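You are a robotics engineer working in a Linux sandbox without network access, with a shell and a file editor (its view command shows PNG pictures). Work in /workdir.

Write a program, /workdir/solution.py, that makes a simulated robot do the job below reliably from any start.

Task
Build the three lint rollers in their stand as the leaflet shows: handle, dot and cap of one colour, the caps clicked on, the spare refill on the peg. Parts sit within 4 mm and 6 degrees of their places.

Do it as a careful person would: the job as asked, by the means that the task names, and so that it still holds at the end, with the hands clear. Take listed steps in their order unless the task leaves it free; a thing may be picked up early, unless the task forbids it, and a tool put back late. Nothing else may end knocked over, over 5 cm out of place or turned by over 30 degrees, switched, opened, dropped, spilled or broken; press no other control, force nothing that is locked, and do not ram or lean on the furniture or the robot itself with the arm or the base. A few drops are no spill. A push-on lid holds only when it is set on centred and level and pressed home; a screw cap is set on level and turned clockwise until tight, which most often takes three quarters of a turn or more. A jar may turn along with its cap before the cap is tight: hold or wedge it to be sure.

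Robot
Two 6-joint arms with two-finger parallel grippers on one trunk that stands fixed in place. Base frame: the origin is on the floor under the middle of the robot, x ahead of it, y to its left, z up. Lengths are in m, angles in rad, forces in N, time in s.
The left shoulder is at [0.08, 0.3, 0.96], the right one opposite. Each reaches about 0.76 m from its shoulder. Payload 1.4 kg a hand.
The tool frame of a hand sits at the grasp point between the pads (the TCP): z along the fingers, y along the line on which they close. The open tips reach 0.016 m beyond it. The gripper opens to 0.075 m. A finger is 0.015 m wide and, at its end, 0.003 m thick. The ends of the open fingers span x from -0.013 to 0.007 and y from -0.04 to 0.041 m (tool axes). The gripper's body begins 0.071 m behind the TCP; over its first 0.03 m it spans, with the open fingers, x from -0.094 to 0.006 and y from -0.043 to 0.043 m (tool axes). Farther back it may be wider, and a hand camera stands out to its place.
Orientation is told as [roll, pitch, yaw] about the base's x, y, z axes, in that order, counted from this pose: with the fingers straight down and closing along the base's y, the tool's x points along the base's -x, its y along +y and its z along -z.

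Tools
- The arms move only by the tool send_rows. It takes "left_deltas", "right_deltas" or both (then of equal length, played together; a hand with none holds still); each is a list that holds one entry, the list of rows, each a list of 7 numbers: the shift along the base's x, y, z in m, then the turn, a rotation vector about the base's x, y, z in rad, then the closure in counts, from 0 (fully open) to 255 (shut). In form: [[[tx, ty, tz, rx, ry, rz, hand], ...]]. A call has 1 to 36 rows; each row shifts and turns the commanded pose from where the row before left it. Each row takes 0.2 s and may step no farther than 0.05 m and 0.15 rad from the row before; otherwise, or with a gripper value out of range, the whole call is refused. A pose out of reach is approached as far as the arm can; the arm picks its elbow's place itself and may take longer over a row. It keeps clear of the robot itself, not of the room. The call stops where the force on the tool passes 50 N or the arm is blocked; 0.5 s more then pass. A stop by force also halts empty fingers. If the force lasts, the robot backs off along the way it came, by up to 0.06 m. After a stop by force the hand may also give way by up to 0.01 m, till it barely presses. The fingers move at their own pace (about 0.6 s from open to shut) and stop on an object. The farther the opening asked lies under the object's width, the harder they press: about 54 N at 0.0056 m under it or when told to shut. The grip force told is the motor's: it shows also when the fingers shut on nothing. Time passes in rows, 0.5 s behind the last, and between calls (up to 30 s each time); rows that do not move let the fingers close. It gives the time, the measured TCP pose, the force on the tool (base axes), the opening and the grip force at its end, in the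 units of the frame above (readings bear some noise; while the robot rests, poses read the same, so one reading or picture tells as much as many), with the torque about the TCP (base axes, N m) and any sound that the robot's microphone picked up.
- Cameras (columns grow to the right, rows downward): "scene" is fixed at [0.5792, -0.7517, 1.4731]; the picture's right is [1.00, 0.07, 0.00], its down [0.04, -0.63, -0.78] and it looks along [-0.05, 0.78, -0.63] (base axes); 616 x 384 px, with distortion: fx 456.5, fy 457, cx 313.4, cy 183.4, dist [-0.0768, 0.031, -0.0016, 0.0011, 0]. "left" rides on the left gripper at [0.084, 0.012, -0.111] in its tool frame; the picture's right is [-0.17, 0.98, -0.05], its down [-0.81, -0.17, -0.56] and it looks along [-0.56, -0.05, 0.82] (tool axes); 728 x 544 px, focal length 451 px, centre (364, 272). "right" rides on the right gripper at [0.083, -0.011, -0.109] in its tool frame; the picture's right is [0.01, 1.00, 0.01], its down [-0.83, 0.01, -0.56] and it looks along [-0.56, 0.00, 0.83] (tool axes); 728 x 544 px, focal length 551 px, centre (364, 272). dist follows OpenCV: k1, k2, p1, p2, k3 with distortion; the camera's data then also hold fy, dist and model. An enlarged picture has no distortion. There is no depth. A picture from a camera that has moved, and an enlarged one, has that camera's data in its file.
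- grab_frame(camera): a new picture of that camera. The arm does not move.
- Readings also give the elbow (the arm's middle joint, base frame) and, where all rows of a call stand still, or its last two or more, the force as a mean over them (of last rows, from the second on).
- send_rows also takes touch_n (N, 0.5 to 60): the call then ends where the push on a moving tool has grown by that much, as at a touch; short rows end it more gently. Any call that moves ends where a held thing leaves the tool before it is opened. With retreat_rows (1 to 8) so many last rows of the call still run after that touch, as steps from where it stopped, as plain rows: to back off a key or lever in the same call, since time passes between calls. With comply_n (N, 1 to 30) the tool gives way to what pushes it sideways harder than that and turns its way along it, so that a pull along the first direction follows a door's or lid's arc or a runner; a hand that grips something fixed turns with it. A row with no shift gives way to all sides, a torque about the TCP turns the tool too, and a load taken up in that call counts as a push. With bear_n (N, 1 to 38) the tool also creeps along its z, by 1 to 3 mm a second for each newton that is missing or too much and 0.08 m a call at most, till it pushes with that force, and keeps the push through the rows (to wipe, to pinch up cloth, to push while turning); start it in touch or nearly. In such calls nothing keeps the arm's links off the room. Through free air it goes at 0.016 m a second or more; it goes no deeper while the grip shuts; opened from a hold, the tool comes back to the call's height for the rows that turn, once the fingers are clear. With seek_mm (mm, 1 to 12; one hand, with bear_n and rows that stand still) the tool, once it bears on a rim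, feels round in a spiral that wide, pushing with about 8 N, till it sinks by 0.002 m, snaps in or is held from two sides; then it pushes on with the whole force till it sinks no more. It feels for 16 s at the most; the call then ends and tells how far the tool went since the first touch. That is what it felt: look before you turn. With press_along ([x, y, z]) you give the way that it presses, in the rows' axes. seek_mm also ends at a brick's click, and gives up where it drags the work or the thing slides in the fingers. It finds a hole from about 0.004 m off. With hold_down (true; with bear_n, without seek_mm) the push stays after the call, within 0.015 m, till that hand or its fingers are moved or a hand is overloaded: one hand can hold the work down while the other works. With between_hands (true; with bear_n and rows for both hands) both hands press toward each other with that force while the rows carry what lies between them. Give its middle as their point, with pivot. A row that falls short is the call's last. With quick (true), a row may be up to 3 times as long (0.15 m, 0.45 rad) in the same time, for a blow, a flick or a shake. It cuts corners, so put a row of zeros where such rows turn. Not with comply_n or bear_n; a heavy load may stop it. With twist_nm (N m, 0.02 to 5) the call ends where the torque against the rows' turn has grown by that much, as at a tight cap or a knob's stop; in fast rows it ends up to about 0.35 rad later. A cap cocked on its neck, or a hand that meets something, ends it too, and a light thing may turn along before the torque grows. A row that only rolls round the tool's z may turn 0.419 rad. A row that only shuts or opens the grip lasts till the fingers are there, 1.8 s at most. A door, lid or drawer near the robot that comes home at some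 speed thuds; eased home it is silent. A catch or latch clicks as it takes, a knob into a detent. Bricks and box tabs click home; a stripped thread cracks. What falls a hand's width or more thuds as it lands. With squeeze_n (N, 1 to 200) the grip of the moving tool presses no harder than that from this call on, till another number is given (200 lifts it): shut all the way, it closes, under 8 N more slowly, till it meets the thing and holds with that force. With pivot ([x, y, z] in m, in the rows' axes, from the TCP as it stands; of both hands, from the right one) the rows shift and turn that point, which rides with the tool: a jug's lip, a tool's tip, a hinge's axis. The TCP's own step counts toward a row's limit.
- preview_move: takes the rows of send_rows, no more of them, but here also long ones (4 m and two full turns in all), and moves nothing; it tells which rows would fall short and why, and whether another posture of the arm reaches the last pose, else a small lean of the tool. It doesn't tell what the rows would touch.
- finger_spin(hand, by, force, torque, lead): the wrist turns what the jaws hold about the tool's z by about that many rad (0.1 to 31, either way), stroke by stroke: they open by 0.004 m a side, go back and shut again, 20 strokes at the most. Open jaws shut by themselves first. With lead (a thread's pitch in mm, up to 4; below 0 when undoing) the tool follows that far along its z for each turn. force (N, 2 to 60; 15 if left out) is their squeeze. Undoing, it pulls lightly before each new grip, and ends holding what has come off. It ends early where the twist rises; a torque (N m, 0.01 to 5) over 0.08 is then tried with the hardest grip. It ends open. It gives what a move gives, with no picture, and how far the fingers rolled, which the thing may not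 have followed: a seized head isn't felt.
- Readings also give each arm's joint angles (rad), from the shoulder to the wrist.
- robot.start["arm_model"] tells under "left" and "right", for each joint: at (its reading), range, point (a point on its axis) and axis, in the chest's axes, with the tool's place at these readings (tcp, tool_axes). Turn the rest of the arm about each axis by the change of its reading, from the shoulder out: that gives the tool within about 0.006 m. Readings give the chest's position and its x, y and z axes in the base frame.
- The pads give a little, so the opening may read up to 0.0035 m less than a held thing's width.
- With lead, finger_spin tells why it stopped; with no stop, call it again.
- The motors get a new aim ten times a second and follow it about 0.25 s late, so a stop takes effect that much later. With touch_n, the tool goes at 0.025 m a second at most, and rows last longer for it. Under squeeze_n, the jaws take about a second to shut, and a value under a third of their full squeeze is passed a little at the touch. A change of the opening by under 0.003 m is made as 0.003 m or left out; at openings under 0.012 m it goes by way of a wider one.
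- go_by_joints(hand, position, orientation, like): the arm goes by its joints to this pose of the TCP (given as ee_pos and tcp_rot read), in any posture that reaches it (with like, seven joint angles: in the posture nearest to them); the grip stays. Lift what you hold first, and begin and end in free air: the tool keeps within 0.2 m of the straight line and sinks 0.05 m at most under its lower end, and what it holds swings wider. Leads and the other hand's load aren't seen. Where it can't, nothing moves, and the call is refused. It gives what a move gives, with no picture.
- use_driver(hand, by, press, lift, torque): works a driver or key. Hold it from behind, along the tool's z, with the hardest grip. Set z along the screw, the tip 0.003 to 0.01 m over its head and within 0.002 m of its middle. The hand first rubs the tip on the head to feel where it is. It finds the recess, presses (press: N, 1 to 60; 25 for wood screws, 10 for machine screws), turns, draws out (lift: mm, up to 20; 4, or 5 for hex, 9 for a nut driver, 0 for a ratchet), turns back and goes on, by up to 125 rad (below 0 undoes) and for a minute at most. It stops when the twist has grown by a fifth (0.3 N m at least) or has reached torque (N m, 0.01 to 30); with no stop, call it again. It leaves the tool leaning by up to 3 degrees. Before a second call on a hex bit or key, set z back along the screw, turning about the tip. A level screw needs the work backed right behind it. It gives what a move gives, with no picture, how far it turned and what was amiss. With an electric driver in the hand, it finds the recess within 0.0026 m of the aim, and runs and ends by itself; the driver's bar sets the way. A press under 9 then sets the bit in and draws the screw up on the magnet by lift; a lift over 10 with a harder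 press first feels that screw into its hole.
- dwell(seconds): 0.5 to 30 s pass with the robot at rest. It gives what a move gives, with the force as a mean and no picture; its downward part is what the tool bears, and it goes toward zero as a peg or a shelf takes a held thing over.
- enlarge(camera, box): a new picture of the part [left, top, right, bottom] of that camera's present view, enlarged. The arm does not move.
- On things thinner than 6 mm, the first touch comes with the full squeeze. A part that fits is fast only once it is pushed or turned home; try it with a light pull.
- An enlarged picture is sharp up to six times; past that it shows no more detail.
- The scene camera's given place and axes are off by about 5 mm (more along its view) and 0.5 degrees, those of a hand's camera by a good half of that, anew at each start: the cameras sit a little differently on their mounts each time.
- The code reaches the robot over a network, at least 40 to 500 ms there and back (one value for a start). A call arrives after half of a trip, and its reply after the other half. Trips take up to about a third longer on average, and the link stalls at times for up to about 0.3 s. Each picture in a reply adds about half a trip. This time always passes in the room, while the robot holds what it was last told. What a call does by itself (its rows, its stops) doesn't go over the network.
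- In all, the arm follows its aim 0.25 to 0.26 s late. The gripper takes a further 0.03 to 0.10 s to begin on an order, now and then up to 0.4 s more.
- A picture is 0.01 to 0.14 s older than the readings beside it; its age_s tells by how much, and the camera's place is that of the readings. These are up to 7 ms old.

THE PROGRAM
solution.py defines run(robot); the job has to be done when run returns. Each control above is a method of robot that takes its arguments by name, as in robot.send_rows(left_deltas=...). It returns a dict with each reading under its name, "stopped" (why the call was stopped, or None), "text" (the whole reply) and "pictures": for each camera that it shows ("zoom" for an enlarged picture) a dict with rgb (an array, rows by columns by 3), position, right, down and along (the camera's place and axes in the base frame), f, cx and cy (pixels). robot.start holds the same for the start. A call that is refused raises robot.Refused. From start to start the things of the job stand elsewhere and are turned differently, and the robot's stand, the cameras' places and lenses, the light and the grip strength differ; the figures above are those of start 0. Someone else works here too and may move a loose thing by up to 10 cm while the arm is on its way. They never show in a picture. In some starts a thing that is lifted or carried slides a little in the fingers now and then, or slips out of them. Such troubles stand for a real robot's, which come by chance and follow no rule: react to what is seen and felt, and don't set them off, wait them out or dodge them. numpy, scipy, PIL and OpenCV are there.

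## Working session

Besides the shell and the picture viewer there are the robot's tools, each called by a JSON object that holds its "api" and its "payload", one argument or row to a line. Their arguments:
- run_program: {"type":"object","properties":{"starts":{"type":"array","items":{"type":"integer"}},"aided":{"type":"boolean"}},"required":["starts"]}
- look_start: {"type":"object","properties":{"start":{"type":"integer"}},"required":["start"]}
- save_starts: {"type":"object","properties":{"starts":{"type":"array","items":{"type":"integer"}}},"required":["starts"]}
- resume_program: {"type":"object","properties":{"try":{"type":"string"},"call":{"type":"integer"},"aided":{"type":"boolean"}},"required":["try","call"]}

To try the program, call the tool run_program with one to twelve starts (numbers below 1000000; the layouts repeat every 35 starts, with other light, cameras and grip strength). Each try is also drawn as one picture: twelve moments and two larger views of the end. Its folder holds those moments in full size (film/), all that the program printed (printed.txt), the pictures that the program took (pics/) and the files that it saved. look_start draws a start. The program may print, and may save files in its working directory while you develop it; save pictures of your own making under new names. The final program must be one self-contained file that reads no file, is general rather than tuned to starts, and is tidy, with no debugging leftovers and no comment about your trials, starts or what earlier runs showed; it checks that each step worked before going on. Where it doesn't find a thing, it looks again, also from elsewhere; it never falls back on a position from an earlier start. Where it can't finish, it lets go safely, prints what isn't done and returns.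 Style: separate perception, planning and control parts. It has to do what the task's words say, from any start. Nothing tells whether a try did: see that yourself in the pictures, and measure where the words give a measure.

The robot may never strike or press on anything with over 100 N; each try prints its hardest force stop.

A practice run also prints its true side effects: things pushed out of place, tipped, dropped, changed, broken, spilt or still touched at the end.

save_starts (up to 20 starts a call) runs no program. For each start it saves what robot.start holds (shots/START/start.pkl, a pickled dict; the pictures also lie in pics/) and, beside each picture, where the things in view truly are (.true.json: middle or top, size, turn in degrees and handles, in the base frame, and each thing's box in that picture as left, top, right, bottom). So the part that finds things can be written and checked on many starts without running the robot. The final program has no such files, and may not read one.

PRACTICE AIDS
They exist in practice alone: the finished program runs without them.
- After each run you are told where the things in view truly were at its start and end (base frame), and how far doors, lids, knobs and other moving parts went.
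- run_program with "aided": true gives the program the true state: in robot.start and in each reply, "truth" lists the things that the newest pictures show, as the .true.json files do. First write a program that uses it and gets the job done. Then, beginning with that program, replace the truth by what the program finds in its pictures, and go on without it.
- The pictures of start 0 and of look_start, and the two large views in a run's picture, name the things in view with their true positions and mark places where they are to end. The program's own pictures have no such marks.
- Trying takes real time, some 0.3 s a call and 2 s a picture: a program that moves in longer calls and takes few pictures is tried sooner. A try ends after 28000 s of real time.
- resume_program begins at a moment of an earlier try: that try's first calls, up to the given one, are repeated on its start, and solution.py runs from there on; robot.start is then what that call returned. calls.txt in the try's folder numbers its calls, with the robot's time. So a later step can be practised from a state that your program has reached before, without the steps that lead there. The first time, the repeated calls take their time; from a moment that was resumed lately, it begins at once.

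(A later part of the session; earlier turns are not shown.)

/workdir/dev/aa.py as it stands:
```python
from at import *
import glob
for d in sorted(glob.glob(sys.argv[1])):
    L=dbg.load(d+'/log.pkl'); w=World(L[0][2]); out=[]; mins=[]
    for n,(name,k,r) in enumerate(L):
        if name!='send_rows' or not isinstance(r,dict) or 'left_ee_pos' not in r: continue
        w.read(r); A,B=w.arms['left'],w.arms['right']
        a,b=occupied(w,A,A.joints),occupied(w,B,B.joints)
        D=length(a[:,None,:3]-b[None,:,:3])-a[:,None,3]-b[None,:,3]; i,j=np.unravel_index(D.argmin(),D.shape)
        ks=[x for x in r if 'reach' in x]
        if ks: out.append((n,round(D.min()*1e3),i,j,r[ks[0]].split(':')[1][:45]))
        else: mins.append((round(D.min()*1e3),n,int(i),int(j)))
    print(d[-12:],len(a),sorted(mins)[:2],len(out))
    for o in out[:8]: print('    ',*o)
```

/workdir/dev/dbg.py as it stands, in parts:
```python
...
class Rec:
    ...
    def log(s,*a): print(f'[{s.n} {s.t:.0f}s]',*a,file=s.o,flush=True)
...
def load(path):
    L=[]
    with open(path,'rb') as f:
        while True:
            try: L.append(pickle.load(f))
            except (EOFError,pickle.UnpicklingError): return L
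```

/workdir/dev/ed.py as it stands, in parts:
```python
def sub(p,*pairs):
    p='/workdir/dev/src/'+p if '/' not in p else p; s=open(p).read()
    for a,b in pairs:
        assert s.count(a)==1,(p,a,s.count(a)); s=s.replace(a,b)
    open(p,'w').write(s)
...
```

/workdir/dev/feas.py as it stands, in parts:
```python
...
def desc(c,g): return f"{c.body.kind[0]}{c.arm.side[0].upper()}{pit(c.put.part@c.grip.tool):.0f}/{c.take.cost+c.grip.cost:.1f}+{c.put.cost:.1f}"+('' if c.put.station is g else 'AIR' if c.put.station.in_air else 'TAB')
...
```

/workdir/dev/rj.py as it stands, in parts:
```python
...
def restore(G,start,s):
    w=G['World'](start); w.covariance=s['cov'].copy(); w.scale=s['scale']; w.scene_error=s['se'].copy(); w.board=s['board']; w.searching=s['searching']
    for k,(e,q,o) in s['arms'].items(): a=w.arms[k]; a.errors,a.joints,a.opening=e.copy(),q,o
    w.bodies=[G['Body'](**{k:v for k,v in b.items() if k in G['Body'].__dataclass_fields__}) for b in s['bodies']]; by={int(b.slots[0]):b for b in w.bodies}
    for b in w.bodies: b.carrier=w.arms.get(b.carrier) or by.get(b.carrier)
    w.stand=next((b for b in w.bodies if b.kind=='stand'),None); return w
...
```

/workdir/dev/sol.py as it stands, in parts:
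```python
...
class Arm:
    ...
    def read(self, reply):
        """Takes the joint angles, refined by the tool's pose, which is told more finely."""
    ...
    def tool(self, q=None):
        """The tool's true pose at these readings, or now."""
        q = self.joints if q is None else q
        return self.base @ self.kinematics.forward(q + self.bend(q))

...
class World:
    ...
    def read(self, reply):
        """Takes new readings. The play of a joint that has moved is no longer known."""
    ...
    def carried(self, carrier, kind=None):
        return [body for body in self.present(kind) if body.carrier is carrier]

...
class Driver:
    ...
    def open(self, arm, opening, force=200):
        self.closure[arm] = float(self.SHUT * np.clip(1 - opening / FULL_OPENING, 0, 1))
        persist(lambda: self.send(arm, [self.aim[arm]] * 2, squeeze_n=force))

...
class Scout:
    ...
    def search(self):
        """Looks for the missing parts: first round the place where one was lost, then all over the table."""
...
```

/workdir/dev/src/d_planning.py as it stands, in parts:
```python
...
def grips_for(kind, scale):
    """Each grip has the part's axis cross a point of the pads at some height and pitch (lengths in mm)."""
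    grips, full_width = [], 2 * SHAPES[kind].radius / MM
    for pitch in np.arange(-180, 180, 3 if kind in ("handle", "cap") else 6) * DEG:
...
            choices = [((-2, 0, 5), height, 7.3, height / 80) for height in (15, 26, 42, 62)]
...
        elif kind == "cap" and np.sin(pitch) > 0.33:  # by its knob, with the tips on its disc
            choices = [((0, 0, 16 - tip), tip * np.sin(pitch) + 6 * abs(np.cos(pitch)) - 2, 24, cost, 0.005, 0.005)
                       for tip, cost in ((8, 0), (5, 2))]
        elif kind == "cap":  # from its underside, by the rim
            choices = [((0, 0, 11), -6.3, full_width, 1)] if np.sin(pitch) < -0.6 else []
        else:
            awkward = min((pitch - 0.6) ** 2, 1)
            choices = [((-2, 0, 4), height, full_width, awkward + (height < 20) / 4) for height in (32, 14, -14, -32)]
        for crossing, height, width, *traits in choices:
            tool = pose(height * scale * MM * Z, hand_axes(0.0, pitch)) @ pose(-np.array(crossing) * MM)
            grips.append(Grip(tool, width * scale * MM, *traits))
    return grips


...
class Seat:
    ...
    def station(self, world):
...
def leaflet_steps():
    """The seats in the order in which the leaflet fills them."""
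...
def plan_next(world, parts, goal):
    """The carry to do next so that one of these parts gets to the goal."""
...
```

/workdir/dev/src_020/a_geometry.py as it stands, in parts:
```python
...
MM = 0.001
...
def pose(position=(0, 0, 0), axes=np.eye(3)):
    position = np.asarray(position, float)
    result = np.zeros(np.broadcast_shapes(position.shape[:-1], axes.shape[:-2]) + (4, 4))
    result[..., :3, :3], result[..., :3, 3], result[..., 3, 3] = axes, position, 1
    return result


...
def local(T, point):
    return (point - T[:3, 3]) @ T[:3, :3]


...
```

View /tmp/m1.png

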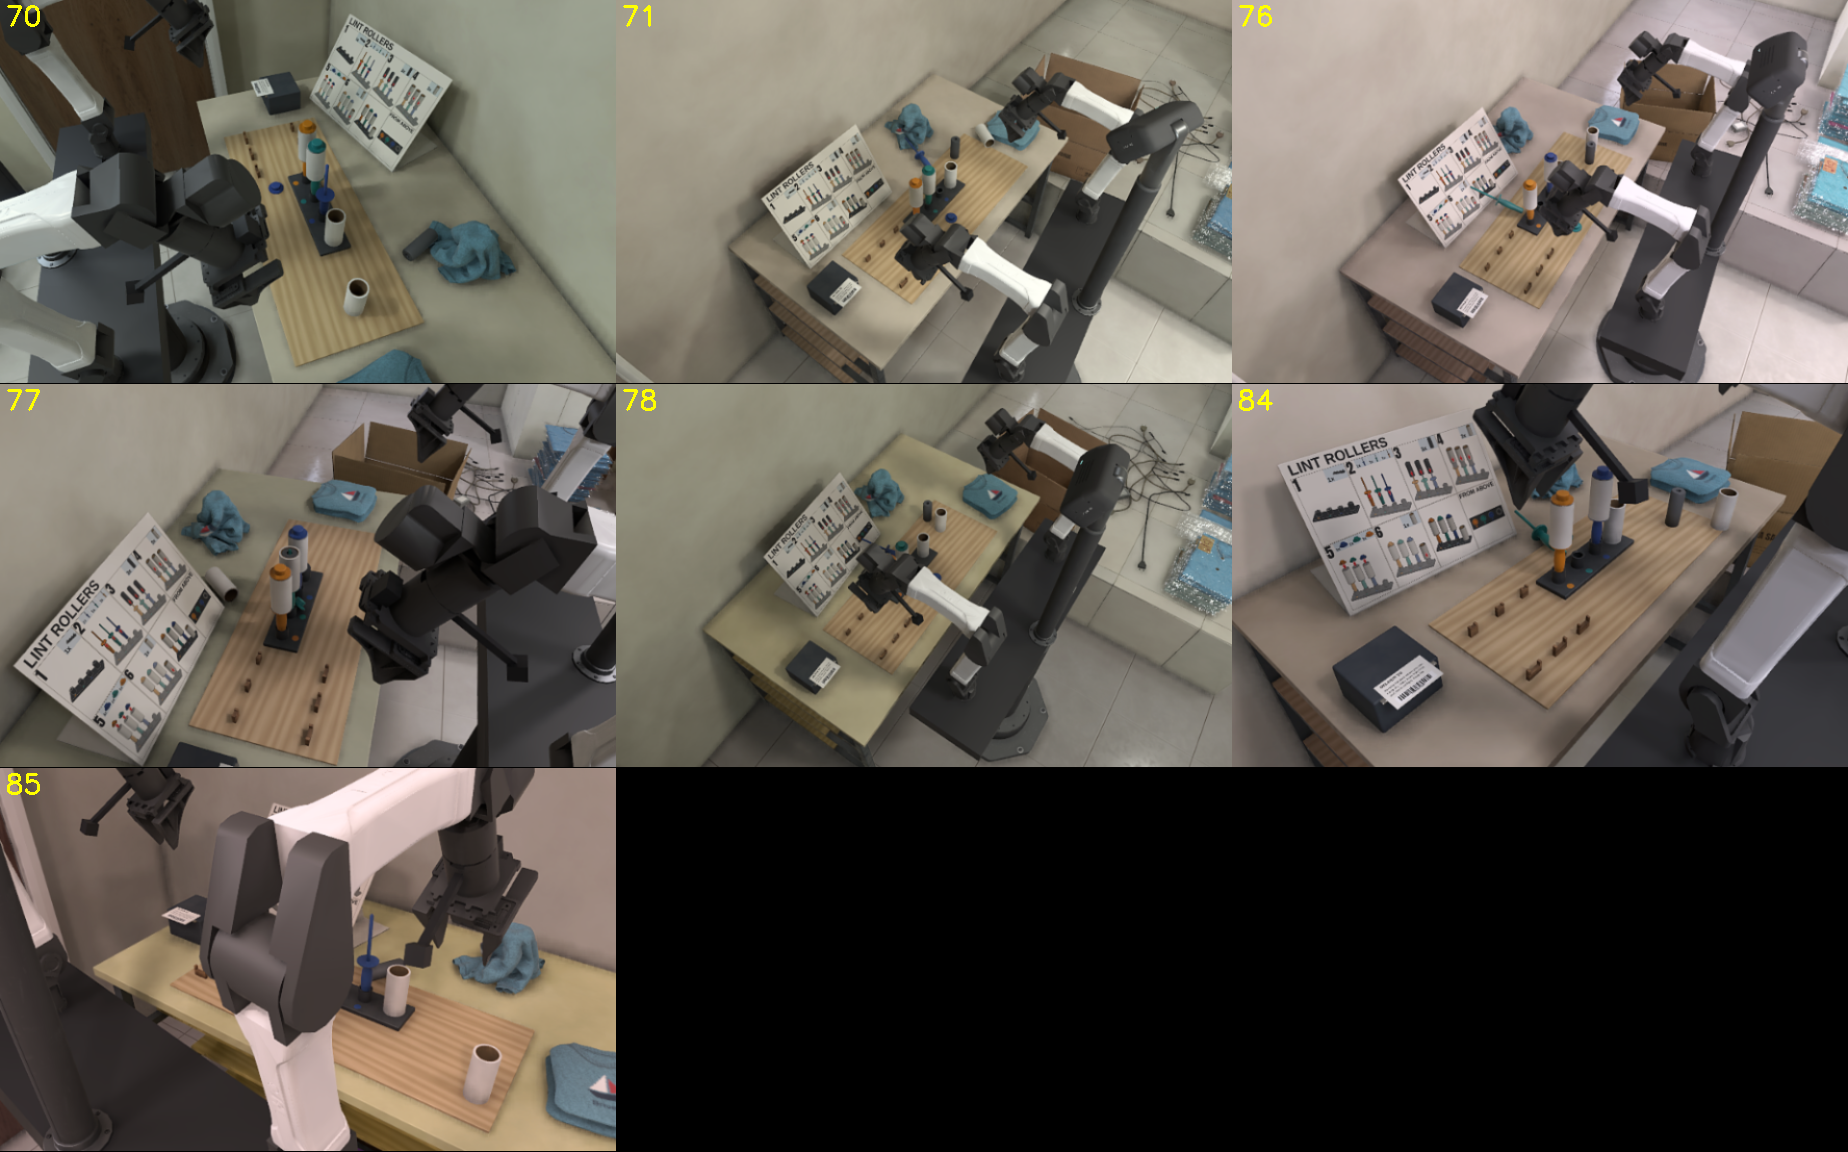

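```bash
cd /workdir/dev && export OMP_NUM_THREADS=1 OPENBLAS_NUM_THREADS=1 && grep -n '"handle": Shape' -A5 src/a_geometry.py && python3 - <<'E'
from ed import *
sub('d_planning.py',
('''        if kind == "handle":  # by its rod
            choices = [((-2, 0, 5), height, 7.3, height / 80) for height in (15, 26, 42, 62)]
''','''        if kind == "handle":  # by its rod, or else by its grip
            choices = [((-2, 0, 5), height, 7.3, height / 80) for height in (15, 26, 42, 62)]
            choices += [((-1, 0, 8), height, width, 3) for height, width in ((-30, 21.6), (-47, 23.4), (-80, 19))]
'''))
E
python3 build.py; sed -i "s#glob.glob('/workdir/runs/01\[457\]_\*')#glob.glob(sys.argv[1])#" aa.py; python3 aa.py '/workdir/runs/020_start74'; cat > np.py <<'E'
"""replan at the first 'plan NONE' of runs"""
from at import *
from feas import desc
import re,time
for d in sys.argv[1:]:
    t=open(d+'/out.txt').read(); m=re.search(r'\[(\d+) \d+s\] PRINT (.*): no way',t); n=int(m.group(1))
    st=pickle.load(open(d+'/log.pkl','rb'))[2]; w=rj.restore(vars(sol),st,dict(dbg.load(d+'/snaps.pkl'))[-n]); seats=leaflet_steps()
    for s in seats[:3]: s.part=next((h for h in w.carried(w.stand,'handle') if abs(h.pose[1,3]-s.middle[1]*MM)<.02),None)
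    seat=next(s for s in seats if s.name==m.group(2)); b=max(w.carried(None,seat.kind),key=lambda b:b.slots[0]); g=seat.station(w); t0=time.time()
    c=plan_next(w,[b],g); print(d[-8:],seat.name,b.pose[:3,3],local(w.board,b.pose[:3,3]),b.pose[:3,2].round(2),desc(c,g) if c.arm else None,round(c.cost,1),c.arm and c.grip.tool[2,3].round(3),round(time.time()-t0))
E
python3 np.py ../runs/020_start{70,71,76,77,78,84,85}
```

```text
280:    "handle": Shape(
281-        [Lathe([(0, -100), (7.5, -100), (9.5, -98), (9.5, -70), (10.4, -66), (11.7, -47), (10.8, -29), (8.9, -15),
282-                (9.3, -7.6), (21, -7.6), (22.2, -6.1), (22.2, FLANGE_TOP), (3.65, FLANGE_TOP), (3.65, 97),
283-                (1.8, 100), (0, 100)])],
284-        [(0, 0, -100, -7.6, 11.5), (0, 0, -7.6, FLANGE_TOP, 22.3), (0, 0, FLANGE_TOP, 100, 3.7)]),
285-    "drum": Shape(
/020_start74 110 [(25, 244, 9, 7), (25, 246, 9, 7)] 1
     364 0 9 10  the arm would meet the other arm; short by 0
_start70 the right drum [ 0.792  -0.1539  0.7598] [ 0.2057 -0.1882  0.0147] [0.91 0.41 0.05] None inf None 1
_start71 the right handle [ 0.729  -0.3392  0.7645] [ 0.1871 -0.1484  0.0202] [ 0.9  -0.44  0.08] hR54/5.5+0.2AIR 10.7 -0.087 51
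_start76 the middle handle [0.6946 0.0667 0.7786] [0.1594 0.083  0.0286] [0.96 0.06 0.26] hL5/6.0+0.4AIR 10.8 -0.054 129
_start77 the spare refill [ 0.7808 -0.0839  0.7657] [ 0.2008 -0.0149  0.0188] [-0.8   0.59 -0.01] None inf None 1
_start78 the right handle [ 0.6132 -0.0485  0.7862] [ 0.1447 -0.0494  0.0348] [0.95 0.02 0.31] hR14/4.2+0.2AIR 8.8 -0.034 116
_start84 the middle handle [ 0.6134 -0.0328  0.7575] [ 0.1443 -0.004   0.0194] [ 0.97 -0.24  0.08] hL2/4.1+0.4AIR 8.8 -0.051 126
_start85 the right drum [0.8121 0.1637 0.7545] [0.2719 0.1443 0.0132] [0.05 1.   0.03] None inf None 1
```

```bash
cd /workdir; ls dev dev/src runs | head -120; wc -l dev/src/*.py; cat dev/build.py
```

```text
dev:
__pycache__
a4.py
a5.py
a6.py
a7.py
a8.py
aa.py
an1.py
an2.py
an3.py
at.py
ba.pkl
build.py
cam.py
dbg.py
ed.py
en.py
ex.py
exp.py
f2.py
f3.py
fc.py
feas.py
h1.py
h2.py
h3.py
h4.py
h5.py
hook.py
kin.py
mont.py
mot.py
np.py
rj.py
rp.py
s1.py
s2.py
s3.py
s4.py
s5.py
se.py
sh.sh
sl.py
sm.sh
sol.py
src
src_012
src_014
src_015
src_017
src_018
src_020
top.py
tr.py
truth.py
tw.py
vis0.py

dev/src:
a_geometry.py
b_estimate.py
c_vision.py
d_planning.py
e_control.py
f_scout.py
g_handling.py
h_job.py

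runs:
002_start0
003_start0
004_start0
004_start3
004_start5
005_start0
007_start0
007_start3
008_start0
009_start0
010_start0
010_start17
010_start2
010_start9
011_start10
011_start13
011_start15
011_start18
011_start3
011_start6
012_start0
012_start6
013_start0
013_start3
013_start6
014_start0
014_start13
014_start2
014_start3
015_start1
015_start10
015_start12
015_start15
015_start16
015_start17
015_start4
015_start5
015_start7
015_start8
015_start9
016_start10
016_start7
016_start8
017_start1
017_start10
017_start11
017_start12
017_start14
017_start15
017_start18
   357 dev/src/a_geometry.py
   236 dev/src/b_estimate.py
   425 dev/src/c_vision.py
   507 dev/src/d_planning.py
   151 dev/src/e_control.py
   140 dev/src/f_scout.py
   252 dev/src/g_handling.py
   168 dev/src/h_job.py
  2236 total
import glob,sys
def source(): return '\n\n'.join(open(f).read() for f in sorted(glob.glob('/workdir/dev/src/*.py')))
if __name__=='__main__':
    s=source(); open('/workdir/dev/sol.py','w').write(s)
    if len(sys.argv)>1:
        if sys.argv[1]!='final': s+='\n\n'+open('/workdir/dev/'+sys.argv[1]).read()
        open('/workdir/solution.py','w').write(s)
```

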